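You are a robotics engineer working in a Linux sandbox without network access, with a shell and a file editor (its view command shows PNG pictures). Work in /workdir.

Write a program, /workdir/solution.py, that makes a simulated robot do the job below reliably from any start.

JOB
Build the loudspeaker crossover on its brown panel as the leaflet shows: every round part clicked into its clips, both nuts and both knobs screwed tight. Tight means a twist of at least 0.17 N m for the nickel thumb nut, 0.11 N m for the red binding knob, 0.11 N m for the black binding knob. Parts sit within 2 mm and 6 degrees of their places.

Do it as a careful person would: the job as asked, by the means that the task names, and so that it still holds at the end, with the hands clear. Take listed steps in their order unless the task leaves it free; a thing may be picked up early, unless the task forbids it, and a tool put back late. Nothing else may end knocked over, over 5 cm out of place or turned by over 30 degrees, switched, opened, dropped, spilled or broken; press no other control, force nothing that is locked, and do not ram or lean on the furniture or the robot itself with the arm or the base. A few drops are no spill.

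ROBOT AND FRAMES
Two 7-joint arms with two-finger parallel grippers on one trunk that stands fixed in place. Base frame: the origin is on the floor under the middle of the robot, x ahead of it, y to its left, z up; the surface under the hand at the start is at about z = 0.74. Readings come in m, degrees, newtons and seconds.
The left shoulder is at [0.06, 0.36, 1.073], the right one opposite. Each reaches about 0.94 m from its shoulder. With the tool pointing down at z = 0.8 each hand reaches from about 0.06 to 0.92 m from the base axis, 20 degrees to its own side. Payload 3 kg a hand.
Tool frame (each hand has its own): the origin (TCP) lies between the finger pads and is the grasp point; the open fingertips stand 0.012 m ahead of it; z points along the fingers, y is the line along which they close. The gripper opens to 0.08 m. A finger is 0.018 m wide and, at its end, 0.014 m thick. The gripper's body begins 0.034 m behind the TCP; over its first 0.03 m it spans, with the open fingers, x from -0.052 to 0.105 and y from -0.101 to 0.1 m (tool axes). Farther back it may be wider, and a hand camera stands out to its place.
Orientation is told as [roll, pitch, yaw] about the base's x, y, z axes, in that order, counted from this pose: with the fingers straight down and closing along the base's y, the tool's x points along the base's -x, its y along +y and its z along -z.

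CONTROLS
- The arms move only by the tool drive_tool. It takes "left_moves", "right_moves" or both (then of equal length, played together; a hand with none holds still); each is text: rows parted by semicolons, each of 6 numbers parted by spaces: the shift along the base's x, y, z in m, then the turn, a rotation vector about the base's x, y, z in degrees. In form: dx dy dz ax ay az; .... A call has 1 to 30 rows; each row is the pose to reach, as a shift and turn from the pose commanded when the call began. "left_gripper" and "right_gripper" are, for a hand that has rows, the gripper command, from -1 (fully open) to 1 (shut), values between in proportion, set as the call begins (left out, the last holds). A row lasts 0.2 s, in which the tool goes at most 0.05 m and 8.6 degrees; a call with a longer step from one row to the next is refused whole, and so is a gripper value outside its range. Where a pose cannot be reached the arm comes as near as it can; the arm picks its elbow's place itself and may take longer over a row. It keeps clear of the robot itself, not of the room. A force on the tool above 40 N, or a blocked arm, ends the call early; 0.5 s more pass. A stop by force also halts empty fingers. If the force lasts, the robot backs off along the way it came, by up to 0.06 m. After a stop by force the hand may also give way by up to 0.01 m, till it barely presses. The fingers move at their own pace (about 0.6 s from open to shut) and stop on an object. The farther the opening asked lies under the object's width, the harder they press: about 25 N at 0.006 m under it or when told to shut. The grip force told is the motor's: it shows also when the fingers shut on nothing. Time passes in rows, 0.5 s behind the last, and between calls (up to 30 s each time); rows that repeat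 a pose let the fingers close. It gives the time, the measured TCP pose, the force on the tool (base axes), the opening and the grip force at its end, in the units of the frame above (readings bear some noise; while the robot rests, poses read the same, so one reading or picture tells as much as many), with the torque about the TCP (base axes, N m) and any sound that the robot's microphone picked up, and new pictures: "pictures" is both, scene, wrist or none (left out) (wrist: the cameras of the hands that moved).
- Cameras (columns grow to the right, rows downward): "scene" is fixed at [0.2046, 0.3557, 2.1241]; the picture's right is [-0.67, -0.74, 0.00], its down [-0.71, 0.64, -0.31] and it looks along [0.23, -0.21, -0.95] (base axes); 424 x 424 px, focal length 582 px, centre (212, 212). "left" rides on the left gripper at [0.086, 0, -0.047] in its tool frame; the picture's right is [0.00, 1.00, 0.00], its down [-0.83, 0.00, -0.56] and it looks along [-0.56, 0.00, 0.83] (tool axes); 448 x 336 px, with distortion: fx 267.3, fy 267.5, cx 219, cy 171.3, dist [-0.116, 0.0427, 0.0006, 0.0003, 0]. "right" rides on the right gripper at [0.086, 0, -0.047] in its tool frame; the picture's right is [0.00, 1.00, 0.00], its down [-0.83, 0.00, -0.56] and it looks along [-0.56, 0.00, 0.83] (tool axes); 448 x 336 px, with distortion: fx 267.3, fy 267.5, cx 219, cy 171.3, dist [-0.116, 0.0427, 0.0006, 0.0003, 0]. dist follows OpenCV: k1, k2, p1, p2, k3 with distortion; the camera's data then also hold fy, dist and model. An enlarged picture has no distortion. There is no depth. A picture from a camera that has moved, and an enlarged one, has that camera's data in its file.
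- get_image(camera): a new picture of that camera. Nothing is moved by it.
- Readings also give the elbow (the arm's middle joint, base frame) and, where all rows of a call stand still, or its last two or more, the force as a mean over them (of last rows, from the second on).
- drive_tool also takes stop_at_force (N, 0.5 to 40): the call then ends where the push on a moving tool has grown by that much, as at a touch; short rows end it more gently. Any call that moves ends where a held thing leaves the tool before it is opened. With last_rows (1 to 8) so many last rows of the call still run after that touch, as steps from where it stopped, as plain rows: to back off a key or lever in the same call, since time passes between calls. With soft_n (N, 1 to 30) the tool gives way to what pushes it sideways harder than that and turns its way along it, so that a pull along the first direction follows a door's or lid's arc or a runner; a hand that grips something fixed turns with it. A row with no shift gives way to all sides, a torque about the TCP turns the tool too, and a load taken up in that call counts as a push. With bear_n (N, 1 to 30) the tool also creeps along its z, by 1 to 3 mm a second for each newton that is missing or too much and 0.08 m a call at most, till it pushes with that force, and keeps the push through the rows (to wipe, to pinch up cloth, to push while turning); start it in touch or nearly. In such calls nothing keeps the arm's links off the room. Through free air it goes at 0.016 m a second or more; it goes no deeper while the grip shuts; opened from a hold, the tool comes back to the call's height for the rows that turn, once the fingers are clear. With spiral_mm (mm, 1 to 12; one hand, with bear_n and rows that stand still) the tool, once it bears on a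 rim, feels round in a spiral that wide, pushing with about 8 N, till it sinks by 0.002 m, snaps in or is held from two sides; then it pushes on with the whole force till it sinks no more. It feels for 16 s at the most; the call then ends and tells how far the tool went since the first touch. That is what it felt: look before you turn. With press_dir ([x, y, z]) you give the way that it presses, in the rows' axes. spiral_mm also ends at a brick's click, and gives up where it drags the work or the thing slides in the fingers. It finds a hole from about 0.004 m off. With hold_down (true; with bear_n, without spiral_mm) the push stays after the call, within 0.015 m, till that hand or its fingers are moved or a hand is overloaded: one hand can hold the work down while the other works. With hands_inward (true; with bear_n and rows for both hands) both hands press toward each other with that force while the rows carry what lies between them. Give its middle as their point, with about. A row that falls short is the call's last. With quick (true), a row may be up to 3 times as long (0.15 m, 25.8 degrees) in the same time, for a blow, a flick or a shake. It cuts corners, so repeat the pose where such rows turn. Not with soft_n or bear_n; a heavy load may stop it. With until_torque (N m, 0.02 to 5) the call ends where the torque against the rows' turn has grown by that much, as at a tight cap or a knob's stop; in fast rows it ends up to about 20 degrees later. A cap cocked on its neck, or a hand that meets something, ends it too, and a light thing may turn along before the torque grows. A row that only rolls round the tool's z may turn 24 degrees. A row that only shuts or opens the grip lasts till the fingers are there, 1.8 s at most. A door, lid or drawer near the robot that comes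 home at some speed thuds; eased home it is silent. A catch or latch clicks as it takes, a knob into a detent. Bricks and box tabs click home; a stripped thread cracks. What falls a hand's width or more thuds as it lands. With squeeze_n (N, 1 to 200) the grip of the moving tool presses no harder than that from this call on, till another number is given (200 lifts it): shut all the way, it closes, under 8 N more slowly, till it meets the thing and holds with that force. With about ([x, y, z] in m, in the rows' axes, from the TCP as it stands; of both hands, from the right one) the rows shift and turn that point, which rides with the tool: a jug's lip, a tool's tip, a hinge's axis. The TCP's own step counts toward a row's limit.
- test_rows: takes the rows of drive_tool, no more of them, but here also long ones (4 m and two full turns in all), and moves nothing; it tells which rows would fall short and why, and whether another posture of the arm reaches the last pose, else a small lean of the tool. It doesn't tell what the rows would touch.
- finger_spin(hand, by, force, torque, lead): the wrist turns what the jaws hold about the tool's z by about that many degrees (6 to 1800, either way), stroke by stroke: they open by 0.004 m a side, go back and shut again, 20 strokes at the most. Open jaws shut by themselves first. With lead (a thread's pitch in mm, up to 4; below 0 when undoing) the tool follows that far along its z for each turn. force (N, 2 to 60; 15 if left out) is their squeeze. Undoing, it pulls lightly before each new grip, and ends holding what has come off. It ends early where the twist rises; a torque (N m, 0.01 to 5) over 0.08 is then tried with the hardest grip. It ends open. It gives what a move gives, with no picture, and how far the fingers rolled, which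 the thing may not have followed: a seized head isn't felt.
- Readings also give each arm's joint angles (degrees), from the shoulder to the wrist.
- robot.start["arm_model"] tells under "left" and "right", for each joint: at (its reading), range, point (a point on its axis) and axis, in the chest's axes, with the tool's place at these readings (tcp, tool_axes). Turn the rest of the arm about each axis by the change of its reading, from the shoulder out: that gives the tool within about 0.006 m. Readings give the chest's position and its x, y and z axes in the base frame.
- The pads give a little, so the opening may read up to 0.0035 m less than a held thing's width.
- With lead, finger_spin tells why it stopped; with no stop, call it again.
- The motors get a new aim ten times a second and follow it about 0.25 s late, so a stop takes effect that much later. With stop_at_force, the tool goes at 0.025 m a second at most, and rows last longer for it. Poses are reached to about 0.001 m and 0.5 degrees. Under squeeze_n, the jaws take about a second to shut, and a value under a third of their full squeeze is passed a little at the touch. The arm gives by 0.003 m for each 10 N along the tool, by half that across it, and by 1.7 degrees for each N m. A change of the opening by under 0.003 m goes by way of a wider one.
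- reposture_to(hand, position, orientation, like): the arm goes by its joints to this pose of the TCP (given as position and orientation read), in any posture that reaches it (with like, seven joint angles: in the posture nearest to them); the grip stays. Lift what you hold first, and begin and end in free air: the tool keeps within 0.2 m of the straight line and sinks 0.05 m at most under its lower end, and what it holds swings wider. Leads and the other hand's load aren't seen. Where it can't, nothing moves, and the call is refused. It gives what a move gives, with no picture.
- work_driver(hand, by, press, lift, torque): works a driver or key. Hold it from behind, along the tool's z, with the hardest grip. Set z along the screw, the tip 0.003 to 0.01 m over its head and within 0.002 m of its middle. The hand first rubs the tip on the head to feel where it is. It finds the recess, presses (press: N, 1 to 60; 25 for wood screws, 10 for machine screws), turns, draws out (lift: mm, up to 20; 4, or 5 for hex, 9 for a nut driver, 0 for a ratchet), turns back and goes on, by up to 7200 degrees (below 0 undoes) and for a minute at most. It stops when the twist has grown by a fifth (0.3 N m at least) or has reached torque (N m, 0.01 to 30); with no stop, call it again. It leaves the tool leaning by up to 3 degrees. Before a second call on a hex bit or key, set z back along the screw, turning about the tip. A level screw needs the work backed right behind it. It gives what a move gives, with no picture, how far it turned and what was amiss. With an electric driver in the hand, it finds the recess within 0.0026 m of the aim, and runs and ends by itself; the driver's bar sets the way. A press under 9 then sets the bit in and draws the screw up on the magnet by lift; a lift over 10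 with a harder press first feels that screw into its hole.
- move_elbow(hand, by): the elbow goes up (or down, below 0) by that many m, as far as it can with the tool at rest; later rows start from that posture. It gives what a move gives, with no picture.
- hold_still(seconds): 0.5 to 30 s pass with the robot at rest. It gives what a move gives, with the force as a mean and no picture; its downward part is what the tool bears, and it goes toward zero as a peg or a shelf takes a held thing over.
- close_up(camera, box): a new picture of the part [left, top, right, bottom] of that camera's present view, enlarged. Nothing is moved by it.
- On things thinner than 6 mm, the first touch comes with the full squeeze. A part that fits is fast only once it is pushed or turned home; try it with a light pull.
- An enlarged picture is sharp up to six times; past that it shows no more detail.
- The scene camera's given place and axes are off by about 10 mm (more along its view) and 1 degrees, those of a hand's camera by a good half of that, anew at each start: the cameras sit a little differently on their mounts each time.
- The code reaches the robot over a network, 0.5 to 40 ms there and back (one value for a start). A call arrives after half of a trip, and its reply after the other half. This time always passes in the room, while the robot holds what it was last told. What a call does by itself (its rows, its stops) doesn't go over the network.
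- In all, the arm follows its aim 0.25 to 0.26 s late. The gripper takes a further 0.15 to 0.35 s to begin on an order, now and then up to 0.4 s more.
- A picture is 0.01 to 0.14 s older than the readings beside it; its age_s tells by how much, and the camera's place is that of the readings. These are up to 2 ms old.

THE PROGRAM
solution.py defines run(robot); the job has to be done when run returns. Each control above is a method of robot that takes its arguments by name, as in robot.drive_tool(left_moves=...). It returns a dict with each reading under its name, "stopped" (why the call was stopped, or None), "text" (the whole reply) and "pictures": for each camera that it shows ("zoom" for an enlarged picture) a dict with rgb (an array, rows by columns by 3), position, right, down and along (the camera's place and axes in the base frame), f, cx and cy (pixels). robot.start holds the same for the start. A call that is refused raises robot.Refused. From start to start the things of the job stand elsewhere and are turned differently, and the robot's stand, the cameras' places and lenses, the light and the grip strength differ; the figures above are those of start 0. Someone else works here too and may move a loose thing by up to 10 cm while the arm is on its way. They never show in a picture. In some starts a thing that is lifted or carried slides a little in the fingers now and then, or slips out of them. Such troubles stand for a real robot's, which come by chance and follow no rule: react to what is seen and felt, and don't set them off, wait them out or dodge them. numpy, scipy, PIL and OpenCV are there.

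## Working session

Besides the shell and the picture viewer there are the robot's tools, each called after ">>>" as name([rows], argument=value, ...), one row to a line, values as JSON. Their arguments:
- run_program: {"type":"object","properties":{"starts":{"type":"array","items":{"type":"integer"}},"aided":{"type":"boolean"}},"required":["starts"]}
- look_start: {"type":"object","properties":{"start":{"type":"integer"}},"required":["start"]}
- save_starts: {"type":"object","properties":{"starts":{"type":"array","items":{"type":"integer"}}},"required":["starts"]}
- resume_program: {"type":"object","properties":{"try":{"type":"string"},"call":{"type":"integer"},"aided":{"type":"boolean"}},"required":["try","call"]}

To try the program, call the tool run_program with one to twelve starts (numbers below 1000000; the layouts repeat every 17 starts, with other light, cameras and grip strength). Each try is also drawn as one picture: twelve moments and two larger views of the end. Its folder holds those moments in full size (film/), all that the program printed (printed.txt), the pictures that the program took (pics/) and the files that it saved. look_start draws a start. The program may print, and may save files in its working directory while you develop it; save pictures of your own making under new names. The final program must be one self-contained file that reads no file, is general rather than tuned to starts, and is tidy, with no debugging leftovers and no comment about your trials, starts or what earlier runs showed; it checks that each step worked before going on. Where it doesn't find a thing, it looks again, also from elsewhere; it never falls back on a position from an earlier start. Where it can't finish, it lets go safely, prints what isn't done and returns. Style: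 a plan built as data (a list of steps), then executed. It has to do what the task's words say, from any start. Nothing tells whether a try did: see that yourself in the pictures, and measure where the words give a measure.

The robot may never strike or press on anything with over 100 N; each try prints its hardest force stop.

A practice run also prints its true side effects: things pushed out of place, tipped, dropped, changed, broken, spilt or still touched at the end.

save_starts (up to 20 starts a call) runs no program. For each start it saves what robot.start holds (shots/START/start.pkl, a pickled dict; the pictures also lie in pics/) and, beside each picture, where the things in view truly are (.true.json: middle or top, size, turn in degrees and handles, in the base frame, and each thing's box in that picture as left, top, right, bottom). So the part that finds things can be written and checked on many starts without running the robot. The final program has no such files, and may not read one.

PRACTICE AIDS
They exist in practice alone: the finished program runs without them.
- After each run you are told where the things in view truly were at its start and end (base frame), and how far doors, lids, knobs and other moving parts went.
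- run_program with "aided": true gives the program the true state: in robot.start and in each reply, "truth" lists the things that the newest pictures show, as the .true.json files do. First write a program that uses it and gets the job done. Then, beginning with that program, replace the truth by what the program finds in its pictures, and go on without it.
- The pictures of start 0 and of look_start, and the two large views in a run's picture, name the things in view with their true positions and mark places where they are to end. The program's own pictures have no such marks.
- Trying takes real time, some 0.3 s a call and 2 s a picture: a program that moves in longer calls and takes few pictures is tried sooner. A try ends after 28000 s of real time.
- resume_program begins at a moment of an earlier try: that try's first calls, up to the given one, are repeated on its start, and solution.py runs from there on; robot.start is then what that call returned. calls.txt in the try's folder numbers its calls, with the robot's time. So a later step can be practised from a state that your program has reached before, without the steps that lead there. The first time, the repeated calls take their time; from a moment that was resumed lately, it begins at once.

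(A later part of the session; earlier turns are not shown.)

```bash
cd /workdir && cat src/a_head.py src/b_arm.py
```

```text
import copy
import math
import re
from collections import Counter
from dataclasses import dataclass, replace

import cv2
import numpy as np
from scipy.linalg import block_diag
from scipy.ndimage import distance_transform_edt, gaussian_filter, grey_closing, map_coordinates
from scipy.spatial.transform import Rotation

MM = 0.001
AHEAD, LEFT, UP = np.eye(3)
TOOL_DOWN = np.diag([-1.0, 1.0, -1.0])
TABLE_Z = 0.74
TRAY_Z = 0.752
UNKNOWN_HEIGHT = 0.036
LEAFLET_SLOPE, LEAFLET_HEIGHT = 1.4, 0.27
LEAST, LIKELY, SURE = 0.5, 0.62, 0.68
SQUEEZE, CLIP_FORCE, POST_FORCE = 30, 28, 6
GIVE = np.array([0.15, 0.15, 0.3]) * MM
PITCH, THREAD = 0.001, 0.0067
ATTEMPTS = 14
BARRED = 1000.0
WRIST_RISE, WRIST_OFFSET, WRIST_REACH = 0.207, 0.088, 0.715
PANEL_Z = 0.754
PANEL_COLOUR = np.array([-0.55, 0.26, -0.14])
CALIBRATION_VIEWS = [(0, 0.25, (0, 0, 0)), (75, 0.19, (0, 0, 0)), (0, 0.23, (14, -12, 0)), (0, 0.23, (0, 0, 70)),
                     (0, 0.23, (0, 0, -70)), (0, 0.23, (-14, -12, 0)), (-75, 0.19, (0, 0, 0))]
SURVEY_VIEWS = [(-0.19, 0.10, 0), (-0.19, 0.32, 0), (0.06, 0.32, 0), (0.06, 0.10, 0),
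                (0.185, 0.10, 180), (0.185, 0.32, 180), (-0.05, 0.32, 180), (-0.05, 0.10, 180)]
SEARCH_VIEWS = [(-0.13, 0.07, 0), (-0.13, -0.07, 0), (0.12, 0.0, 180)]
SURVEY_Z = 0.96
PARKED = (0.33, 0.5, 1.02)
IN_HAND_BOX = (110, 170, 330, 335)
PANEL_SIZE = (170, 260, 14)
TRAY_SIZE = (240, 170)
RINGS = [(46, 88, 29.45), (50, 8, 22.45), (56, -60, 12.9), (56, -106, 12.9)]
BARS = [(-15, 86, 13, 38, (200, 170, 30)), (-62, 86, 12, 40, (190, 115, 65)), (-10, 0, 10, 32, (170, 45, 50)),
        (-58, 0, 8, 28, (45, 80, 180)), (10, -86, 7, 34, (50, 110, 65)), (-27, -86, 7, 34, (50, 110, 65)),
        (-64, -86, 7, 28, (200, 200, 195))]


class Trouble(Exception):
    """A step did not work."""


def unit(v):
    v = np.asarray(v, float)
    return v / max(np.linalg.norm(v), 1e-12)


def turn(axis, degrees):
    return Rotation.from_rotvec(unit(axis) * degrees, degrees=True).as_matrix()


def attitude(roll=0.0, pitch=0.0, yaw=0.0):
    return Rotation.from_euler('xyz', [roll, pitch, yaw], degrees=True).as_matrix() @ TOOL_DOWN


def leaning(pose):
    """The tool's axes in a pose [place, lean, yaw]: a yaw about the vertical, then a lean (a level rotation vector)."""
    return Rotation.from_rotvec(pose[3:6], degrees=True).as_matrix() @ attitude(yaw=pose[6])


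def lean_and_yaw(axes):
    along = axes[..., 2]
    angle = np.arccos(np.clip(-along[..., 2:], -1, 1))
    lean = np.cross(-UP, along) / np.sinc(angle / np.pi)
    level = Rotation.from_rotvec(-lean).as_matrix() @ axes
    return np.degrees(lean), np.degrees(np.arctan2(-level[..., 0, 1], level[..., 1, 1]))


def turn_between(axes, other):
    return Rotation.from_matrix(other @ axes.T).as_rotvec(degrees=True)


def wrap(degrees):
    return (degrees + 180) % 360 - 180


def angle_between(a, b):
    return math.degrees(math.acos(np.clip(unit(a) @ unit(b), -1, 1)))


def robust_fit(misses, state, prior, slack, spread, rounds=8):
    """Least squares that heeds little the misses far over spread, and stays within about slack of the prior."""
    for _ in range(rounds):
        now = misses(state)
        slopes = np.stack([(misses(state + 0.01 * nudge) - now) * 100 for nudge in np.diag(slack)], -1)
        weight = 1 / (spread ** 2 + now ** 2)
        step = np.linalg.solve(slopes.T @ (slopes * weight[:, None]) + np.eye(len(state)),
                               -slopes.T @ (weight * now) - (state - prior) / slack)
        state = state + step * slack
        if np.abs(step).max() < 1e-3:
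            break
    return state


class View:
    """A picture with its camera; mount is the shift and turn of the camera from its told place."""

    def __init__(self, picture, mount=np.zeros(6)):
        self.rgb = picture['rgb']
        u, _, vt = np.linalg.svd(np.c_[picture['right'], picture['down'], picture['along']])
        self.told_axes, self.told_place = u @ vt, np.array(picture['position'], float)
        self.focal = np.array([picture['f'], picture.get('fy', picture['f'])])
        self.centre = np.array([picture['cx'], picture['cy']]) - 0.5
        self.dist = np.array(picture.get('dist', np.zeros(5)), float)
        self.size = np.array(self.rgb.shape[1::-1])
        self.remount(mount)

    def remount(self, mount):
        self.axes = self.told_axes @ Rotation.from_rotvec(mount[3:]).as_matrix()
        self.place = self.told_place + self.told_axes @ mount[:3]
        return self

    def pixel(self, points):
        q = (np.asarray(points) - self.place) @ self.axes
        depth = np.maximum(q[..., 2], 1e-4)
        x, y = q[..., 0] / depth, q[..., 1] / depth
        if self.dist.any():
            k1, k2, p1, p2, k3 = self.dist
            r2 = np.minimum(x * x + y * y, 2.0)
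            gain = 1 + r2 * (k1 + r2 * (k2 + r2 * k3))
            x, y = (x * gain + 2 * p1 * x * y + p2 * (r2 + 2 * x * x),
                    y * gain + p1 * (r2 + 2 * y * y) + 2 * p2 * x * y)
        return np.stack([x, y], -1) * self.focal + self.centre

    def sight(self, pixels):
        """Lines of sight in the camera's own axes."""
        flat = (np.asarray(pixels, float).reshape(-1, 2) - self.centre) / self.focal
        if self.dist.any() and len(flat):
            flat = cv2.undistortPointsIter(flat[:, None], np.eye(3), self.dist, None, None, (3, 30, 1e-10))[:, 0]
        return np.c_[flat, np.ones(len(flat))]

    def on_plane(self, sight, z):
        rays = sight @ self.axes.T
        return self.place + rays * ((z - self.place[2]) / rays[:, 2])[:, None]

    def shows(self, pixels, margin=2):
        return ((pixels >= margin) & (pixels <= self.size - 1 - margin)).all(-1)

    def top_view(self, corner, shape, step, z):
        """The plane at height z as a map: rows run along x and columns along y from the corner."""
        x, y = np.meshgrid(corner[0] + step * np.arange(shape[0]), corner[1] + step * np.arange(shape[1]),
                           indexing='ij')
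        pixels = self.pixel(np.stack([x, y, np.full_like(x, z)], -1)).astype(np.float32)
        image = cv2.remap(self.rgb, pixels[..., 0], pixels[..., 1], cv2.INTER_LINEAR)
        return image, self.shows(pixels)


def log_colour(rgb):
    """Brightness and two colour differences, on which a colour cast acts as a plain offset."""
    r, g, b = np.moveaxis(np.log(np.asarray(rgb, np.float32) + 8), -1, 0)
    return np.stack([(r + g + b) / 3, r - g, b - g], -1)


# ---------------------------------------------------------------- the panel

def panel_to_base(panel, points):
    """Points [ahead, left, up] in mm from the middle of the panel's face; panel is [x, y, z, yaw]."""
    return panel[:3] + (np.asarray(points, float) * MM) @ turn(UP, math.degrees(panel[3])).T


def base_to_panel(panel, points):
    return (np.asarray(points) - panel[:3]) @ turn(UP, math.degrees(panel[3])) / MM


def printed_lines():
    """Points on the white outlines of the panel's print, and their normals."""
    points, normals = [], []
    for a, b, radius in RINGS:
        for t in np.linspace(0, 2 * np.pi, int(2 * radius), endpoint=False):
            points.append([a + radius * math.cos(t), b + radius * math.sin(t), 0])
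            normals.append([math.cos(t), math.sin(t), 0])
    for a, b, width, length, _ in BARS[:-1]:
        for side in (-1, 1):
            for t in np.linspace(2 - length / 2, length / 2 - 2, 10):
                points.append([a + side * (width / 2 - 0.13), b + t, 0])
                normals.append([side, 0, 0])
            for t in np.linspace(1.5 - width / 2, width / 2 - 1.5, 4):
                points.append([a + t, b + side * (length / 2 - 0.1), 0])
                normals.append([0, side, 0])
    return np.array(points), np.array(normals, float)


LINE_POINTS, LINE_NORMALS = printed_lines()


def panel_sketch():
    """The panel from above at 1 mm a pixel, with some of the table round it."""
    sketch = np.full((321, 321, 3), (80, 115, 145), np.uint8)

    def box(a, b, width, length, colour):
        cv2.rectangle(sketch, (round(160 + b - length / 2), round(160 + a - width / 2)),
                      (round(160 + b + length / 2), round(160 + a + width / 2)), colour, -1)

    box(0, 0, *PANEL_SIZE[:2], (92, 64, 55))
    for a, b, width, length, colour in BARS:
        box(a, b, width, length, colour)
        for side in (-1, 1):
            box(a, b + side * (length / 2 + 6), 2.2 * width, 8, (125, 128, 138))
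    for (a, b, radius), colour in zip(RINGS[2:], [(170, 45, 50), (42, 45, 52)]):
        cv2.circle(sketch, (160 + b, 160 + a), round(radius), colour, -1)
    return sketch


def spot_panel(view):
    """Rough place of the panel in one picture: (match, [x, y, z, yaw], apparent scale)."""
    z = TABLE_Z + PANEL_SIZE[2] * MM
    sketch = cv2.GaussianBlur(panel_sketch(), (0, 0), 1)

    def best_match(corner, shape, step, yaws, scales):
        image, seen = view.top_view(corner, shape, step, z)
        image[~seen] = (80, 115, 145)
        image = cv2.GaussianBlur(log_colour(image) * np.float32([0.4, 1, 1]), (0, 0), 1)
        best = (-1.0,)
        for yaw in yaws:
            c, s = abs(math.cos(math.radians(yaw))), abs(math.sin(math.radians(yaw)))
            half = np.ceil(np.array([135 * c + 90 * s, 90 * c + 135 * s]) * MM / step).astype(int)
            for scale in scales:
                warp = cv2.getRotationMatrix2D((160, 160), yaw, scale * MM / step)
                warp[:, 2] += half - 160
                model = cv2.warpAffine(sketch, warp, tuple(2 * half + 1), borderMode=cv2.BORDER_REPLICATE)
                model = cv2.GaussianBlur(log_colour(model) * np.float32([0.4, 1, 1]), (0, 0), 1)
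                _, score, _, at = cv2.minMaxLoc(cv2.matchTemplate(image, model, cv2.TM_CCOEFF_NORMED))
                if score > best[0]:
                    best = (score, np.add(corner, (at + half)[::-1] * step), yaw, scale)
        return best

    _, middle, yaw, _ = best_match((0.15, -0.7), (220, 350), 4 * MM, np.arange(-180, 180, 5.0), [1.0])
    score, middle, yaw, scale = best_match(middle - 0.19, (254, 254), 1.5 * MM, yaw + np.arange(-4, 4.1, 1),
                                           np.arange(0.88, 1.13, 0.02))
    return score, np.r_[middle, z, math.radians(yaw)], scale


def find_lines(view, panel, reach):
    """Which points of the printed outlines the view shows within reach (mm), and their lines of sight."""
    light = gaussian_filter(view.rgb.min(2).astype(np.float32), 0.7)
    offsets = np.arange(-reach - 1, reach + 1, 0.1)
    pixels = view.pixel(panel_to_base(panel, LINE_POINTS[:, None] + offsets[:, None] * LINE_NORMALS[:, None]))
    profile = map_coordinates(light, [pixels[..., 1], pixels[..., 0]], order=3)
    inner = profile[:, 8:-8]
    ridge = np.minimum(inner - profile[:, :-16], inner - profile[:, 16:])
    rows, peak = np.arange(len(ridge)), ridge.argmax(1)
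    good = view.shows(pixels).all(1) & (ridge[rows, peak] > 10) & (peak > 1) & (peak < ridge.shape[1] - 2)
    crest = 2 * inner - profile[:, 5:-11] - profile[:, 11:-5]
    near = np.abs(np.arange(ridge.shape[1]) - peak[:, None]) <= 3
    peak = np.where(near, crest, -1e9).argmax(1).clip(1, ridge.shape[1] - 2)
    a, b, c = (crest[rows, peak + k] for k in (-1, 0, 1))
    offset = offsets[peak + 8] + 0.1 * np.clip(0.5 * (a - c) / (a - 2 * b + c - 1e-9), -1, 1)
    found = view.pixel(panel_to_base(panel, LINE_POINTS + offset[:, None] * LINE_NORMALS))
    return np.flatnonzero(good), view.sight(found[good])


def line_misses(view, panel, lines):
    which, sight = lines
    points = base_to_panel(panel, view.on_plane(sight, panel[2]))
    return ((points - LINE_POINTS[which]) * LINE_NORMALS[which]).sum(1)


def line_shift(views, panel, reach):
    """The shift of the panel, up to reach (mm), that best lays its outlines on those in the views."""
    step, half = 0.5 * MM, 200 + 2 * reach
    ridges = np.zeros((2 * half + 1, 2 * (half + 100) + 1), np.float32)
    corner = panel[:2] - np.array([half, half + 100]) * step
    if abs(math.sin(panel[3])) > 0.1:
        ridges = np.zeros((2 * half + 241,) * 2, np.float32)
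        corner = panel[:2] - (half + 120) * step
    for view in views:
        image, seen = view.top_view(corner, ridges.shape, step, panel[2])
        thin = cv2.morphologyEx(image.min(2), cv2.MORPH_TOPHAT, np.ones((4, 4), np.uint8))
        ridges = np.maximum(ridges, np.minimum(thin, 30) * seen)
    ridges = cv2.GaussianBlur(ridges, (0, 0), 1.5) - cv2.GaussianBlur(ridges, (0, 0), 6)
    at = np.rint((panel_to_base(panel, LINE_POINTS)[:, :2] - corner) / step).astype(int)
    score = sum(ridges[a - 2 * reach:a + 2 * reach + 1, b - 2 * reach:b + 2 * reach + 1] for a, b in at)
    return np.r_[(np.array(np.unravel_index(score.argmax(), score.shape)) - 2 * reach) * step, 0, 0]


def fit_lines(views, lines, prior, slack, state, spread):
    """Fits [panel, mount] to outlines that were found; returns it with the misses in mm."""
    def misses(x):
        return np.concatenate([line_misses(view.remount(x[4:]), x[:4], found) for view, found in zip(views, lines)])

    state = robust_fit(misses, state, prior, slack, spread)
    return state, np.abs(misses(state))


def lock_on_panel(views, panel, mount, reach):
    """Finds the print in views from one place; returns the outlines found in each."""
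    prior = np.r_[panel + line_shift(views, panel, reach), mount]
    slack = np.r_[0.01, 0.01, 0.005, 0.02, 1e-7 * np.ones(3), 0.01, 0.01, 1e-7]
    state = prior
    for width in (3, 1.5, 1):
        lines = [find_lines(view.remount(state[4:]), state[:4], width) for view in views]
        state, _ = fit_lines(views, lines, prior, slack, state, 0.2 * width)
    for view in views:
        view.remount(mount)
    return lines


# ---------------------------------------------------------------- the arms

class Arm:
    """One arm with its gripper and camera. The camera's told place is off by bias in the base frame, and by mount in
    its own axes; white is what it shows for a neutral grey."""

    def __init__(self, robot, side):
        self.robot, self.side = robot, side
        self.outward = 1 if side == 'left' else -1
        self.mount, self.bias, self.white = np.zeros(6), np.zeros(3), np.zeros(3)
        self.unloaded, self.heard = np.zeros(3), []
        self.shoulder = np.add(robot.start['chest position'], np.array(
            robot.start['arm_model'][side]['point'][0]) @ np.array(robot.start['chest axes']))
        self.lens = self.read(robot.start)['pictures'][side]
        view = View(self.lens)
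        self.lens_place = self.axes.T @ (view.place - self.place)
        self.lens_axes = self.axes.T @ view.axes

    def read(self, reply):
        self.reply = reply
        self.place = np.array(reply[self.side + '_position'], float)
        self.axes = attitude(*reply[self.side + '_orientation'])
        self.force = np.array(reply.get(self.side + '_mean force', reply[self.side + '_wrist_force']), float)
        self.heard += [sound for line in reply['text'].splitlines() if line.startswith('heard')
                       for sound in re.findall('snap|pop', line)]
        self.width = reply[self.side + '_grip_width']
        self.joints = np.array(reply[self.side + '_joint angles'], float)
        return reply

    def drive(self, rows, opening=None, **options):
        options[self.side + '_moves'] = '; '.join(' '.join('%.5f' % v for v in row) for row in rows)
        if opening is not None:
            options[self.side + '_gripper'] = float(np.clip(1 - opening / 0.04, -1, 1))
        try:
            return self.read(self.robot.drive_tool(**options))
        except self.robot.Refused as error:
            raise Trouble('a move of the %s arm was refused' % self.side) from error

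    def shift(self, by, pace=0.04, rest=0, **options):
        """A straight move; pace is the length of a row, rest the number of rows that stand still at the end."""
        count = min(30 - rest, max(1, math.ceil(np.linalg.norm(by) / pace)))
        return self.drive([np.r_[by, 0, 0, 0] * min(1, (i + 1) / count) for i in range(count + rest)], **options)

    def bearing(self, places):
        """The yaw at which the wrist's last joint reads zero with the tool at these places."""
        return np.degrees(np.arctan2(places[..., 1] - self.shoulder[1], places[..., 0] - self.shoulder[0]))

    def wrist_turn(self, places, axes):
        """About what the wrist's last joint reads at these poses."""
        return wrap(self.outward * (lean_and_yaw(axes)[1] - self.bearing(places)) + 45) - 45

    def slack(self, places, axes):
        """How much farther from the shoulder the wrist could still go at these poses of the tool."""
        along = axes[..., 2]
        away = places - WRIST_RISE * along - self.shoulder
        rise = (away * along).sum(-1)
        out = np.sqrt((away ** 2).sum(-1) - rise ** 2)
        return WRIST_REACH - np.hypot(rise, out - WRIST_OFFSET)

    def strain(self, places, axes):
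        """A cost on poses near the end of the arm's reach or of the wrist's range."""
        away = (places - self.shoulder) * [1, 1, 0]
        distance = np.linalg.norm(away, axis=-1)
        forward = np.degrees(np.arctan2((axes[..., 2] * away).sum(-1) / distance, -axes[..., 2, 2]))
        slack, wrist = self.slack(places, axes), np.abs(self.wrist_turn(places, axes) + 45)
        barred = (slack < 0.012) | (wrist > 145) | (forward > np.maximum(15 + 100 * (distance - 0.5), 5))
        across = np.maximum(-self.outward * places[..., 1] - 0.2, 0)
        return BARRED * barred + 60 * np.maximum(0.04 - slack, 0) + 60 * across + (np.maximum(wrist - 70, 0) / 60) ** 2

    def within_reach(self, place, axes):
        """The place, drawn toward the shoulder as far as it takes to reach it."""
        lack = max(0.02 - self.slack(np.asarray(place), axes), 0)
        return place + 1.1 * lack * unit((self.shoulder - place) * [1, 1, 0])

    def way(self, place, axes, length, angle):
        """Poses [place, lean, yaw] from here to there, that turn the wrist the way round which its range allows."""
        lean, yaw = lean_and_yaw(self.axes)
        near = self.bearing(self.place) + self.outward * self.joints[6]
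        start = np.r_[self.place, lean, near + wrap(yaw - near)]
        end = np.r_[place, lean_and_yaw(axes)[0], self.bearing(place) + self.outward * self.wrist_turn(place, axes)]
        count = max(np.linalg.norm((end - start)[:3]) / length, np.linalg.norm((end - start)[3:]) / angle, 1)
        return np.linspace(start, end, math.ceil(count) + 1)

    def move(self, place, axes=None, brisk=False, **options):
        """A move through free air."""
        poses = self.way(np.asarray(place), self.axes if axes is None else axes, *((0.07, 18) if brisk else (0.04, 8)))
        batch = 9 if brisk and abs(poses[-1, 6] - poses[0, 6]) > 160 else 20
        for first in range(0, len(poses) - 1, batch):
            base, *ahead = poses[first:first + batch + 1]
            rows = [np.r_[pose[:3] - base[:3], turn_between(leaning(base), leaning(pose))] for pose in ahead]
            if brisk:
                rows, options['quick'] = rows + rows[-1:] * (first + batch + 1 >= len(poses)), True
            if self.drive(rows, **options)['stopped']:
                raise Trouble('the %s arm was stopped on its way' % self.side)

    def drift(self, place, axes):
        """The shift and turn to a pose nearby, less those that are too fine for the joints."""
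        by = np.r_[place - self.place, turn_between(self.axes, axes)]
        return by * (np.abs(by) > np.repeat([0.00035, 0.35], 3))

    def settle(self, place, axes, within=0.0005):
        """Brings the tool to a pose nearby as exactly as it goes."""
        for _ in range(5):
            by = self.drift(place, axes)
            if np.linalg.norm(np.cross(by[:3], axes[:, 2])) < within and np.abs(by * [1, 1, 1, 0, 0, 0]).max() < 0.002 \
                    and np.linalg.norm(by[3:]) < 0.7:
                return
            count = math.ceil(max(np.linalg.norm(by[:3]) / 0.01, np.linalg.norm(by[3:]) / 6))
            self.drive(np.linspace(0, by, count + 1)[1:])
        by = self.drift(place, axes)
        if np.linalg.norm(by[:3]) > 0.003 or np.linalg.norm(by[3:]) > 3:
            raise Trouble('the %s arm falls short of its aim' % self.side)

    def creep(self, place, axes, way, stride, pace, force):
        """Feels its way to a pose, putting its drift right after each stride. Tells whether it met something."""
        unloaded = self.force
        for _ in range(math.ceil((place - self.place) @ way / stride) + 1):
            left = (place - self.place) @ way
            if left < 0.0005:
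                break
            by = 0.8 * self.drift(place - left * way, axes) + np.r_[min(left, stride) * way, 0, 0, 0]
            count = math.ceil(max(np.linalg.norm(by[:3]) / pace, np.linalg.norm(by[3:]) / 4))
            reply = self.drive(np.linspace(0, by, count + 1)[1:], stop_at_force=force)
            if reply['stopped'] or (unloaded - self.force) @ way > force:
                return True
        return False

    def tare(self):
        """Takes the force on the tool, as it stands free, for no load."""
        self.shift(np.zeros(3), rest=2)
        self.unloaded = self.force

    def press(self, place, axes, limit):
        """Pushes down to a pose a little at a time, till it is there or pushes with the limit (N). It gives way to
        what pushes it aside."""
        line = place[:2]
        for _ in range(40):
            load, left = self.force - self.unloaded, self.place[2] - place[2]
            trace('press', ((self.place - place) * 1000).round(1), load.round(1), self.reply[self.side + '_torque'], self.width, self.heard)  #DEV
            if left < 0.0004 or load[2] > limit:
                return
            by = np.zeros(6)
            if np.linalg.norm(load[:2]) > 2:
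                by[:2] = GIVE[:2] * load[:2] + 0.0002 * unit(load[:2])
                line = self.place[:2] + 0.0003 * unit(load[:2])
            elif load[2] < 3:
                by = 0.8 * self.drift(np.r_[line, self.place[2]], axes)
            by[2] = -min(left, 0.003, (limit + 1.5 - load[2]) * GIVE[2])
            if self.drive([by / 2, by, by, by])['stopped']:
                raise Trouble('the %s arm was stopped while it pressed' % self.side)

    def ease(self):
        """Takes the load off the tool."""
        self.shift(GIVE * (self.force - self.unloaded), pace=0.003, rest=2)

    def tug(self):
        """Pulls up lightly; tells whether the held thing is fast."""
        self.ease()
        height = self.place[2]
        for _ in range(8):
            self.shift(0.0006 * UP, rest=3)
            trace('tug', round((self.place[2] - height) * 1000, 1), (self.force - self.unloaded).round(1))  #DEV
            if self.force[2] - self.unloaded[2] < -1.8:
                self.shift(-0.0012 * UP)
                return True
            if self.place[2] > height + 0.0018:
                break
        return False

    def raise_elbow(self):
        """Brings the elbow back up where turning the wrist has swung it aside."""
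        self.read(self.robot.move_elbow(hand=self.side, by=0.3))

    def grip(self, opening, **options):
        self.drive([np.zeros(6)], opening, **options)

    def roll(self, degrees, sink=0.0, pace=22, **options):
        """Turns the tool about the vertical, sinking as it goes. Returns the turn that it made."""
        before, count = self.joints[6], math.ceil(abs(degrees) / pace)
        self.drive([np.array([0, 0, -sink, 0, 0, degrees]) * (i + 1) / count for i in range(count)], **options)
        return self.outward * (self.joints[6] - before)

    def roll_left(self, sense):
        """How far the wrist can still turn the tool anticlockwise (sense 1) or clockwise (-1), seen from above."""
        return 150 - sense * self.outward * (self.joints[6] + 45)

    def camera_at(self, place, axes):
        """The hand's camera, without a picture, as it stands at that pose of the tool."""
        right, down, along = (axes @ self.lens_axes).T
        return View(dict(self.lens, position=place + axes @ self.lens_place, right=right, down=down, along=along),
                    self.mount)

    def facing(self, target, distance, axes, low=-0.1):
        """Where the tool goes for its camera to see the target from that distance; low shifts it in the picture."""
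        return np.asarray(target) - distance * (axes @ self.lens_axes @ unit([0, low, 1])) - axes @ self.lens_place

    def view(self, picture):
        return View(dict(picture, position=picture['position'] - self.bias), self.mount)

    def picture(self):
        return self.view(self.robot.get_image(camera=self.side)['pictures'][self.side])

    def zoom(self, box):
        return self.view(self.robot.close_up(camera=self.side, box=[int(v) for v in box])['pictures']['zoom'])

    def zoom_on(self, target, radius):
        """An enlarged picture of what lies within radius of the target."""
        camera = self.camera_at(self.place, self.axes)
        half = np.clip(camera.focal[0] * radius / np.linalg.norm(target - camera.place), 28, 166) * np.array([4 / 3, 1])
        middle = np.clip(camera.pixel(target), half, camera.size - half)
        return self.zoom(np.r_[np.ceil(middle - half), np.floor(middle + half)])

    def tiles(self):
        """The camera's view above the fingers as four enlarged pictures."""
        return [self.zoom([left, top, left + 200, top + 132]) for top in (0, 110) for left in (30, 218)]

    def sight(self):
        view, valid = joined(self.tiles())
        return Sight(view, self.white, valid)


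def calibrate(arm, rough):
    """Looks at the panel from several sides, to learn how the camera sits and what it takes for white. Returns the
    panel's place, or None where the views do not agree."""
    slack = np.array([0.01, 0.01, 0.002, 0.02, 0.005, 0.005, 0.012, 0.01, 0.01, 0.01])
    views, lines, stations = [], [], []
    arm.bias, arm.mount = np.zeros(3), np.zeros(6)
    for aside, distance, lean in CALIBRATION_VIEWS:
        axes = attitude(*lean)
        arm.move(arm.within_reach(arm.facing(panel_to_base(rough, [0, aside, 0]), distance, axes), axes), axes, True)
        whole = arm.view(arm.drive([np.zeros(6)], pictures='wrist')['pictures'][arm.side])
        stations.append((whole.told_place - arm.place, arm.axes))
        if not views:
            _, rough, scale = spot_panel(whole)
            arm.mount = np.r_[whole.told_axes.T @ (rough[:3] - whole.place) * (1 - 1 / scale), 0, 0, 0]
            prior, state = np.r_[rough, np.zeros(6)], np.r_[rough, arm.mount]
        tiles = arm.tiles()
        views, lines = views + tiles, lines + lock_on_panel(tiles, state[:4], arm.mount, 16)
        for spread in (3, 0.7, 0.15):
            state, misses = fit_lines(views, lines, prior, slack, state, spread)
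        arm.mount = state[4:]

    start = np.r_[0, 0, 0, arm.lens_place]
    arm.bias, arm.lens_place = robust_fit(lambda x: np.concatenate([x[:3] + axes @ x[3:] - out for out, axes in stations]),
                                          start, start, np.repeat([0.001, 0.005], 3), 0.0003).reshape(2, 3)
    for view in views:
        view.told_place = view.told_place - arm.bias
    slack[2] = 0.00001
    for spread in (2, 0.5, 0.15):
        state, misses = fit_lines(views, lines, prior, slack, state, spread)
    arm.mount = state[4:]
    log('calibrated', arm.side, np.round(state * 1000, 1), len(misses), round(np.mean(misses < 0.3), 2), (arm.bias * 1000).round(1), (arm.lens_place * 1000).round(1))  #DEV
    if len(misses) < 600 or np.mean(misses < 0.3) < 0.65:
        return None
    maps = [view.top_view(state[:2] - [0.07, 0.115], (70, 115), 2 * MM, state[2]) for view in views[:8]]
    arm.white = np.median(np.vstack([log_colour(image)[seen] for image, seen in maps]), 0) - PANEL_COLOUR
    return np.r_[state[:2], PANEL_Z, state[3]]
```

```bash
cd /workdir && cat src/f_bench.py
```

```text
# ---------------------------------------------------------------- the work

class Bench:
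    """What the robot knows of the work, and the ways in which it looks at it and handles it."""

    def __init__(self, robot):
        self.arms = [Arm(robot, 'left'), Arm(robot, 'right')]
        self.panel = self.table = self.held = None
        self.loose, self.phantoms, self.done, self.tried = [], [], [], []

    def fitted(self):
        return [step.seated(self.panel) for step in self.done]

    def room(self, without=None):
        parts = [part for part in self.loose + self.fitted() if part is not without]
        return Room(self.table, self.table.with_parts(self.table.with_panel(self.panel), parts))

    def carried(self):
        return self.held.out_of(self.arm.place, self.arm.axes)

    def holds(self):
        """Whether the fingers stand as far apart as the held part is wide."""
        kind = self.held.kind
        return -0.0045 < self.arm.width - (kind.length if abs(self.held.axis[1]) > 0.7 else 2 * kind.radius) < 0.002

    # ------------------------------------------------------------ getting about

    def travel(self, place, axes, opening=None):
        """Takes the working hand to a pose: straight if the way is free, else over what is in the way."""
        arm, top = self.arm, -np.inf
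        brisk = self.held is None and np.linalg.norm(np.r_[place - arm.place, turn_between(arm.axes, axes) * MM]) > 0.08
        if self.table:
            room, poses = self.room(), arm.way(place, axes, 0.004, 3)
            points = np.vstack([BODY, fingers(arm.width), fingers(opening or arm.width)] +
                               ([surface(self.held, 4.0)] if self.held else []))
            lack = room.sunk(room.highest, poses[:, :3], np.array([leaning(pose) for pose in poses]), points).max(1)
            lack += 0.025 if brisk else 0.008
            top = (poses[:, 2] + lack).max() if lack.max() > 0 else top
        if top > arm.place[2]:
            arm.move(np.r_[arm.place[:2], top])
        arm.move(np.r_[place[:2], max(top, place[2])], axes, brisk, opening=opening)
        if top > place[2]:
            arm.move(place, axes)

    def park(self):
        self.travel(PARKED * np.array([1, self.arm.outward, 1]), TOOL_DOWN)

    def use(self, arm):
        if arm is not self.arm:
            self.park()
            self.arm = arm

    # ------------------------------------------------------------ finding things

    def spot_panel(self):
        """The panel's rough place, from high above."""
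        for ahead, outward in ((0.42, 0.08), (0.5, 0.2), (0.4, -0.05), (0.35, 0.3)):
            self.travel(np.array([ahead, outward * self.arm.outward, 1.05]), TOOL_DOWN)
            match, panel, _ = spot_panel(self.arm.picture())
            log('spot', round(match, 2), panel)  #DEV
            if match > 0.5:
                return panel
        raise Trouble('the panel is not to be seen')

    def get_bearings(self):
        """Finds the panel, calibrates each camera on it, and maps the table."""
        self.arm, sights = self.arms[1], []
        for arm in self.arms:
            self.use(arm)
            for attempt in range(3):
                found = calibrate(arm, self.spot_panel() if attempt or self.panel is None else self.panel)
                if found is not None:
                    break
            else:
                raise Trouble('the %s camera cannot be calibrated on the panel' % arm.side)
            self.panel = found
            sights += self.overlook(self.panel, SURVEY_VIEWS)
        self.map_table(sights)

    def overlook(self, middle, stations):
        """Wide views from stations round a place."""
        arm, sights = self.arm, []
        for ahead, outward, yaw in stations:
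            axes = attitude(yaw=yaw)
            place = [min(middle[0] + ahead, self.panel[0] + 0.185), middle[1] + arm.outward * outward, SURVEY_Z]
            self.travel(arm.within_reach(np.array(place), axes), axes)
            sights.append(arm.sight())
        return sights

    def map_table(self, sights):
        self.table = Table(self.panel, sights)
        wanted = Counter(step.kind for step in PLAN if step not in self.done)
        self.loose = self.table.find_parts(self.panel, wanted, self.fitted(), self.phantoms)
        self.table.level(self.panel, self.loose + self.fitted())
        log('found', len(self.loose), 'of', sum(wanted.values()), [(p.kind.name[:9], round(p.match, 2)) for p in self.loose if p.match < 0.62])  #DEV
        keep('map', self, sights)  #DEV

    def survey(self):
        """Looks over the whole table anew."""
        sights, middle = [], self.panel[:2] + np.random.default_rng(len(self.phantoms)).uniform(-0.02, 0.02, 2)
        for arm in sorted(self.arms, key=lambda arm: arm is not self.arm):
            self.use(arm)
            sights += self.overlook(middle, SURVEY_VIEWS)
        self.map_table(sights)

    def search_near(self, kind, place):
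        """Looks for one part round the place where it last was."""
        self.table.take(self.overlook(place, SEARCH_VIEWS))
        finds = self.table.find_parts(self.panel, {kind: 1}, self.loose + self.fitted(), self.phantoms)
        log('search', kind.name, place, finds and (finds[0].centre, finds[0].axis, finds[0].match))  #DEV
        self.loose += [part for part in finds if np.linalg.norm(part.centre - place) < 0.25]

    def read_print(self, yaws=(0,)):
        covers = self.fitted() + ([self.carried()] if self.held else [])
        panel, count = follow_panel(self.arm.tiles(), self.panel, self.arm.mount, covers, yaws)
        log('track', round(count), ((panel - self.panel) * 1000).round(1), true_panel(panel))  #DEV
        return panel, count

    def track_panel(self):
        """Takes the panel's place anew from the print near the hand; tells whether it was seen about where it was."""
        panel, count = self.read_print()
        steady = count >= 25 and np.linalg.norm((panel - self.panel)[:2]) + 0.1 * abs(panel[3] - self.panel[3]) < 0.0025
        self.panel = panel if steady else self.panel
        return steady

    def find_panel(self):
        """Finds the panel again from farther off."""
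        for anew in (False, True):
            self.panel = self.spot_panel() if anew else self.panel
            self.travel(self.arm.facing(self.panel[:3], 0.2, TOOL_DOWN), TOOL_DOWN)
            panel, count = self.read_print((0, -1.5, 1.5, -3, 3, -5, 5))
            if count >= 60:
                self.panel = panel
                return
        raise Trouble('the print on the panel is not to be seen')

    def look_at(self, part, pose):
        """The part as two close views show it; the hand ends just short of a pose in which it would hold it."""
        arm, sights = self.arm, []
        size = math.hypot(part.kind.radius, part.kind.length / 2)
        room, near = self.room(part), pose.back(0.03 + max(part.kind.length / 2 * abs(part.axis[2]), part.kind.radius))
        sides = near - 0.025 * pose.axes[:, 2] + np.outer([-0.045, 0.045], pose.axes[:, 1])
        axes = np.array([pose.axes] * 2)
        costs = room.crowding(sides, axes, np.full(2, pose.opening)) + arm.strain(sides, axes)
        aside = sides[(costs + np.linalg.norm(sides - arm.place, axis=1)).argmin()]
        aside[2] += max(room.sunk(room.highest, aside[None], axes[:1], BODY).max() + 0.01, 0)
        for place in (arm.within_reach(aside, pose.axes), near):
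            self.travel(place, pose.axes, pose.opening)
            sights.append(Sight(arm.zoom_on(part.centre, size + 0.02), arm.white))
        found = close_fit(part, sights, self.table.resting(part.kind))
        log('look', part.kind.name, round(found.match, 2), 'moved', ((found.centre - part.centre) * 1000).round(1), found.axis.round(2), true_error(found))  #DEV
        keep('look', found, sights)  #DEV
        return found

    def check_hold(self):
        """Sees how the part lies between the fingers now."""
        arm, kind = self.arm, self.held.kind
        if not self.holds():
            raise Trouble('the %s has slipped in the fingers' % kind.name)
        sights, expected = [Sight(arm.zoom(IN_HAND_BOX), arm.white)], self.carried()

        def penalty(centres, axes):
            away = np.linalg.norm(centres - expected.centre, axis=1) / MM
            slant = np.degrees(np.arccos(np.clip(axes @ expected.axis, -1, 1)))
            return np.minimum(0.004 * away ** 2, 0.012 * away) + 0.003 * slant

        found = refine(expected, sights, (1.5, 0.4, 1.5), (1, 5, 1), 0.15, penalty, arm.axes)
        if found.match < SURE:
            wide = refine(expected, sights, (6, 0.4, 4), (1, 25, 1), 0.6, penalty, arm.axes, count=400)
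            found = max(found, refine(wide, sights, (1.5, 0.4, 1.5), (1, 5, 1), 0.15, penalty, arm.axes), key=lambda part: part.match)
        held = found.into(arm.place, arm.axes)
        log('hold', round(found.match, 2), (held.centre * 1000).round(1), 'skew', skew(kind, held.axis).round(1), 'was', (self.held.centre * 1000).round(1), 'w', arm.width, true_error(found))  #DEV
        keep('hold', found, sights)  #DEV
        if found.match > LEAST:
            self.held = held

    # ------------------------------------------------------------ handling things

    def plan_grasp(self, part, step, near=None):
        room, seat = self.room(part), step.seated(self.panel)
        usual = [Part(part.kind, depth * UP, AHEAD if part.kind.rod else -UP) for depth in (0.006, 0.011)]
        seats = {arm: min(best_seat(room, arm, held, seat).cost for held in usual) for arm in self.arms}

        def bias(arm, places, axes):
            costs = 0.7 * (arm is not self.arm) + 0.1 * np.linalg.norm(axes - arm.axes, axis=(1, 2))
            for pose in self.tried:
                closing = axes[..., 1] @ pose.axes[:, 1]
                alike = (closing * (axes[..., 2] @ pose.axes[:, 2])) ** 12
                costs = costs + (7 + 2 * closing) * alike * np.exp(-(np.linalg.norm(places - pose.place, axis=1) / 0.007) ** 2)
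            if near:
                costs = costs + 3 * np.minimum(np.linalg.norm(axes - near.axes, axis=(1, 2)) + (arm is not near.arm), 1)
            return costs

        return best_grasp(room, self.arms, part, seats, step, bias)

    def choose(self, step):
        """The loose part for a step, and a way to take it; looks for it if none is known."""
        for _ in range(2):
            if not any(part.kind is step.kind for part in self.loose):
                self.survey()
        options = [(part, self.plan_grasp(part, step)) for part in self.loose if part.kind is step.kind]
        if not options:
            raise Trouble('the %s is nowhere to be seen' % step.kind.name)
        seat = step.seated(self.panel).centre
        return min(options, key=lambda o: o[1].cost + 20 * np.linalg.norm(o[0].centre - seat))

    def take(self, step):
        """Shuts the fingers on the part for a step."""
        part, grasp = self.choose(step)
        for _ in range(3):
            log('grasp', grasp.arm.side, 'cost', round(grasp.cost, 1), grasp.place, np.round(lean_and_yaw(grasp.axes)[0]), np.round(lean_and_yaw(grasp.axes)[1]), 'held', (part.into(grasp.place, grasp.axes).centre * 1000).round(1))  #DEV
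            if grasp.cost >= BARRED:
                raise Trouble('the %s is out of reach' % step.kind.name)
            self.use(grasp.arm)
            found = self.look_at(part, grasp)
            self.loose.remove(part)
            if found.match < LEAST + 0.07 * step.kind.rod or any(overlap(found, other) for other in self.fitted()):
                self.phantoms.append(part)
                self.tried.append(grasp)
                self.search_near(step.kind, part.centre)
                raise Trouble('the %s is not where it was seen' % step.kind.name)
            part, before = at_rest(found), grasp
            self.loose.append(part)
            grasp = self.plan_grasp(part, step, before)
            if grasp.arm is before.arm and np.linalg.norm(turn_between(grasp.axes, before.axes)) < 25:
                break
        self.use(grasp.arm)
        arm, along = self.arm, grasp.axes[:, 2]
        clear = ((grasp.place - surface(part, 3.0)) @ along).max() + FINGERTIP + 0.004
        self.tried.append(grasp)
        self.travel(grasp.back(clear + 0.012), grasp.axes, grasp.opening)
        arm.settle(grasp.back(clear), grasp.axes, 0.0008)
        met = arm.creep(grasp.place, grasp.axes, along, 0.009, 0.002, 5)
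        held = part.into(arm.place, arm.axes)
        log('down', met, (arm.axes.T @ (arm.place - grasp.place) * 1000).round(1), arm.force)  #DEV
        if met and held.waist()[2] > FINGERTIP - 0.0005:
            raise Trouble('the fingers met something beside the %s' % step.kind.name)
        if met:
            arm.shift(-0.0007 * along)
        arm.grip(0, squeeze_n=SQUEEZE)
        self.loose.remove(part)
        self.held = squared(part.into(arm.place, arm.axes))
        if not self.holds():
            width = arm.width
            self.let_go(grasp.opening)
            raise Trouble('the fingers shut to %.0f mm, not on the %s' % (width / MM, step.kind.name))

    def lift(self):
        arm = self.arm
        on_post = any(np.linalg.norm(base_to_panel(self.panel, self.carried().centre)[:2] - post) < 3 for post in POST_HEIGHTS)
        arm.shift(0.012 * unit(UP - arm.axes[:, 2]), pace=0.004, stop_at_force=4 if on_post else 10)
        if arm.reply['stopped'] and self.holds():
            raise Trouble('the %s is caught on something' % self.let_go().kind.name)
        self.check_hold()

    def let_go(self, opening=0):
        """Opens the fingers a little and draws them back; the part is loose again."""
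        arm, part = self.arm, self.carried()
        arm.grip(max(arm.width + 0.0075, opening))
        self.held = None
        self.loose.append(part)
        arm.shift(-0.035 * arm.axes[:, 2], pace=0.012)
        return part

    def set_down(self):
        """Puts the held part on the free table, as nearly in its right attitude as the hand can."""
        arm = self.arm
        rest = best_rest(self.room(), self.arms, arm, self.held, self.panel)
        log('rest', round(rest.cost, 1), rest.place, np.round(lean_and_yaw(rest.axes)[0]), np.round(lean_and_yaw(rest.axes)[1]))  #DEV
        self.travel(rest.place + 0.014 * UP, rest.axes)
        self.check_hold()
        part = self.carried()
        drop = part.centre[2] - reach_down(part.kind, part.axis) - TABLE_Z
        arm.creep(arm.place - (drop + 0.002) * UP, rest.axes, -UP, 0.008, 0.0012, 2.5)
        part = self.let_go()
        self.loose[-1] = at_rest(part, 45)
        self.tried = []

    def fits(self, step, inertia):
        """The pose that brings the held part to its seat, or None if it is held too badly for that."""
        held, pose = self.held, best_seat(self.room(), self.arm, self.held, step.seated(self.panel), inertia)
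        good = abs(skew(held.kind, held.axis)) < SQUARE[step.action] and abs(held.axis[1]) < 0.7
        return pose if good and pose.cost < 25 and abs(held.centre[0]) < (0.007 if held.kind.rod else 0.003) else None

    def started(self, step):
        """Whether the held part is already some way into its clips or on its post."""
        part, seat = self.carried(), step.seated(self.panel)
        off = part.centre - seat.centre
        return np.linalg.norm(off[:2]) < 0.003 and off[2] < step.entry() - 0.002 and abs(part.axis @ seat.axis) > 0.98

    def line_up(self, step):
        """Lifts the held part and brings it just over its clips or its post. Returns the pose at its seat, or None."""
        arm = self.arm
        self.lift()
        for first in (True, False):
            pose = self.fits(step, 0.2)
            if not pose:
                return None
            self.travel(pose.place + (step.entry() + 0.03) * UP, pose.axes)
            if self.track_panel() or not first:
                break
            self.find_panel()
        if step.twist:
            arm.roll(arm.roll_left(1) - 10)
        for height in (0.005, 0.003):
            self.check_hold()
            pose = self.fits(step, 100)
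            if not pose:
                return None
            arm.settle(pose.place + (step.entry() + height) * UP, pose.axes, 0.0005 if height < 0.004 else 0.002)
        arm.tare()
        return pose

    def clip(self, step, pose):
        """Presses a round part into its clips."""
        arm = self.arm
        arm.heard.clear()
        arm.press(pose.place - 0.006 * UP, pose.axes, CLIP_FORCE)
        log('clip', ((arm.place - pose.place) * 1000).round(1), arm.force, arm.heard)  #DEV
        arm.ease()

    def slip(self, step, pose):
        """Lowers a part down its post till it rests."""
        arm = self.arm
        arm.press(pose.place - 0.002 * UP, pose.axes, POST_FORCE)
        log('slip', ((arm.place - pose.place) * 1000).round(1), arm.force)  #DEV
        arm.ease()
        if arm.place[2] - pose.place[2] > step.entry() - 0.002:
            raise Trouble('the %s missed its post' % step.kind.name)

    def catch_thread(self, step, pose):
        """Presses a nut or knob on its post and turns it, till a light pull finds it fast."""
        arm = self.arm
        for _ in range(3):
            arm.press(pose.place + (THREAD - 0.003) * UP, pose.axes, POST_FORCE - 1)
            log('start', ((arm.place - pose.place) * 1000).round(1), arm.force, true_part(self.carried()))  #DEV
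            if arm.place[2] - pose.place[2] > step.entry() - 0.0005:
                break
            stroke = arm.roll_left(-1)
            turned = arm.roll(-stroke, PITCH * stroke / 360, until_torque=0.1)
            log('first stroke', round(turned), bool(arm.reply['stopped']), ((arm.place - pose.place) * 1000).round(1), arm.force, true_part(self.carried()))  #DEV
            if arm.tug():
                return
            arm.roll(-turned)
        arm.shift(0.01 * UP, pace=0.003, stop_at_force=3)
        raise Trouble('the %s does not catch its thread' % step.kind.name)

    def screw(self, step, pose):
        """Sets a nut or knob on its post, runs it down stroke by stroke and tightens it."""
        arm, kind, seat = self.arm, step.kind, step.seated(self.panel)
        self.catch_thread(step, pose)
        place = seat.waist() + (FINGERTIP - kind.bite + PITCH) * UP

        def new_grip():
            arm.grip(2 * kind.radius + 0.008)
            arm.roll(arm.roll_left(1))
            arm.settle(place, attitude(yaw=lean_and_yaw(arm.axes)[1]), 0.0007)
            arm.grip(0, squeeze_n=SQUEEZE)
            self.held = seat.into(arm.place, arm.axes)
            if not self.holds():
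                raise Trouble('the %s has come off its post' % self.let_go(2 * kind.radius + 0.008).kind.name)

        for _ in range(12):
            new_grip()
            stroke = arm.roll_left(-1)
            turned = arm.roll(-stroke, PITCH * stroke / 360, until_torque=0.1)
            log('stroke', round(turned), bool(arm.reply['stopped']), ((arm.place - place) * 1000).round(1), arm.force, arm.width, true_part(seat))  #DEV
            if arm.reply['stopped'] and tighten(self, step, new_grip, seat):
                return
        raise Trouble('the %s does not come tight' % kind.name)

    def inspect(self, step, pose):
        """Looks whether the part that was just let go sits in its place."""
        part = self.loose[-1]
        found = self.look_at(step.seated(self.panel), pose)
        if not self.track_panel():
            self.find_panel()
        seat = step.seated(self.panel)
        off, slant = found.centre - seat.centre, angle_between(found.axis, seat.axis)
        slant = slant if step.kind.sided else min(slant, 180 - slant)
        log('inspect', (off * 1000).round(1), round(slant, 1), self.arm.heard)  #DEV
        self.loose.remove(part)
        level = off[2] < 0.0013 and slant < (3 if step.kind.rod else 6)
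        if found.match > LEAST and level and np.linalg.norm(off) < 0.0025:
            return
        self.loose.append(found if found.match > LEAST else part)
        raise Trouble('the %s does not sit in its place' % step.kind.name)

    def recover(self, step):
        """After a mishap: gets the hand empty and clear."""
        arm = self.arm
        if not self.held:
            arm.shift(-0.02 * arm.axes[:, 2], pace=0.01)
        elif arm.width < 0.003:
            part = self.let_go()
            self.loose.remove(part)
            self.search_near(part.kind, part.centre * [1, 1, 0] + TABLE_Z * UP)
        elif self.started(step) or arm.shift(0.02 * UP, pace=0.004, stop_at_force=6)['stopped'] and arm.width > 0.003:
            self.let_go()
        else:
            self.set_down()

    def attempt(self, step):
        """One try at a step. Tells whether it is done, or the part was only set down to be taken in a better way."""
        self.take(step)
        pose = self.started(step) and self.fits(step, 100)
        if pose:
            self.arm.tare()
        pose = pose or self.line_up(step)
        if not pose:
            self.set_down()
            return False
        getattr(self, step.action)(step, pose)
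        self.let_go()
        self.inspect(step, pose if not step.twist else self.upright(step))
        return True

    def upright(self, step):
        self.arm.raise_elbow()
        usual = Part(step.kind, (FINGERTIP - step.kind.bite) * UP, -UP)
        return best_seat(self.room(), self.arm, usual, step.seated(self.panel))

    def carry_out(self, step):
        """Does one step of the plan and checks it; tries again where it goes wrong."""
        self.tried, self.phantoms, troubles, upset = [], [], [], False
        for _ in range(ATTEMPTS):
            try:
                if upset:
                    self.recover(step)
                    if len(troubles) % 4 == 0:
                        self.survey()
                upset = False
                if self.attempt(step):
                    return self.done.append(step)
            except Trouble as error:
                print('%s; trying again' % error)
                log('TROUBLE', error)  #DEV
                troubles, upset = troubles + [error], True
        raise troubles[-1] if troubles else Trouble('the %s cannot be taken the right way' % step.kind.name)

    def withdraw(self, step):
        """Lets go of what the hand may still hold, and takes it clear of the work."""
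        for way_out in (lambda: self.held and self.recover(step), lambda: self.held and self.let_go(), self.park):
            try:
                way_out()
            except Trouble as error:
                print('While withdrawing: %s.' % error)


def tighten(bench, step, new_grip, seat):
    arm = bench.arm
    def tq(): return arm.reply[arm.side + '_torque'][2]
    log('seated', true_part(seat), arm.reply[arm.side + '_finger_force'])
    new_grip()
    turned = arm.roll(-40, pace=3, until_torque=2.4 * step.twist)
    log('tighten', round(turned, 1), bool(arm.reply['stopped']), tq(), true_part(seat))
    res = []
    for k in range(4):
        turned = arm.roll(-12, pace=1.5, until_torque=1.3 * step.twist)
        res.append(bool(arm.reply['stopped']))
        log('test', round(turned, 1), res[-1], tq(), true_part(seat))
    for k in range(4):
        turned = arm.roll(-3, pace=1.5)
        log('nudge', round(turned, 1), tq(), true_part(seat))
    arm.shift(np.zeros(3), rest=3); log(arm.reply['text'])
    if any(res):
        arm.read(arm.robot.finger_spin(hand=arm.side, by=60, force=25, torque=1.5 * step.twist, lead=1.0))
        log('spin', [l for l in arm.reply['text'].split('\n') if not l.startswith(('left', 'right', 'chest', 'truth'))][:8], true_part(seat))
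    return any(res)


def at_rest(part, within=6):
    """The part set lying or standing, if it nearly is."""
    for axis in (UP, -UP, unit(part.axis * [1, 1, 0])):
        if angle_between(part.axis, axis) < within:
            sinks = reach_down(part.kind, part.axis) - reach_down(part.kind, axis) if within > 10 else 0
            return replace(part, centre=part.centre - sinks * UP, axis=axis)
    return part


def squared(held):
    """A part, in the tool frame, as the pads set it when they shut."""
    axis = LEFT * np.sign(held.axis[1]) if abs(held.axis[1]) > 0.7 else unit(held.axis * [1, 0, 1])
    return replace(held, centre=held.centre * [1, 0, 1], axis=axis)


def run(robot):
    robot = Spy(robot)  #DEV
    bench, step = Bench(robot), PLAN[0]
    try:
        bench.get_bearings()
        for step in PLAN:
            log('STEP', step.kind.name, step.spot)  #DEV
            bench.carry_out(step)
    except Trouble as error:
        print('Stopped: %s.' % error)
    last_checks(bench)  #DEV
    bench.withdraw(step)
    left = [step.kind.name for step in PLAN if step not in bench.done]
    print('Not done: %s.' % ', '.join(left) if left else 'The crossover is built.')
    report(bench)  #DEV
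```

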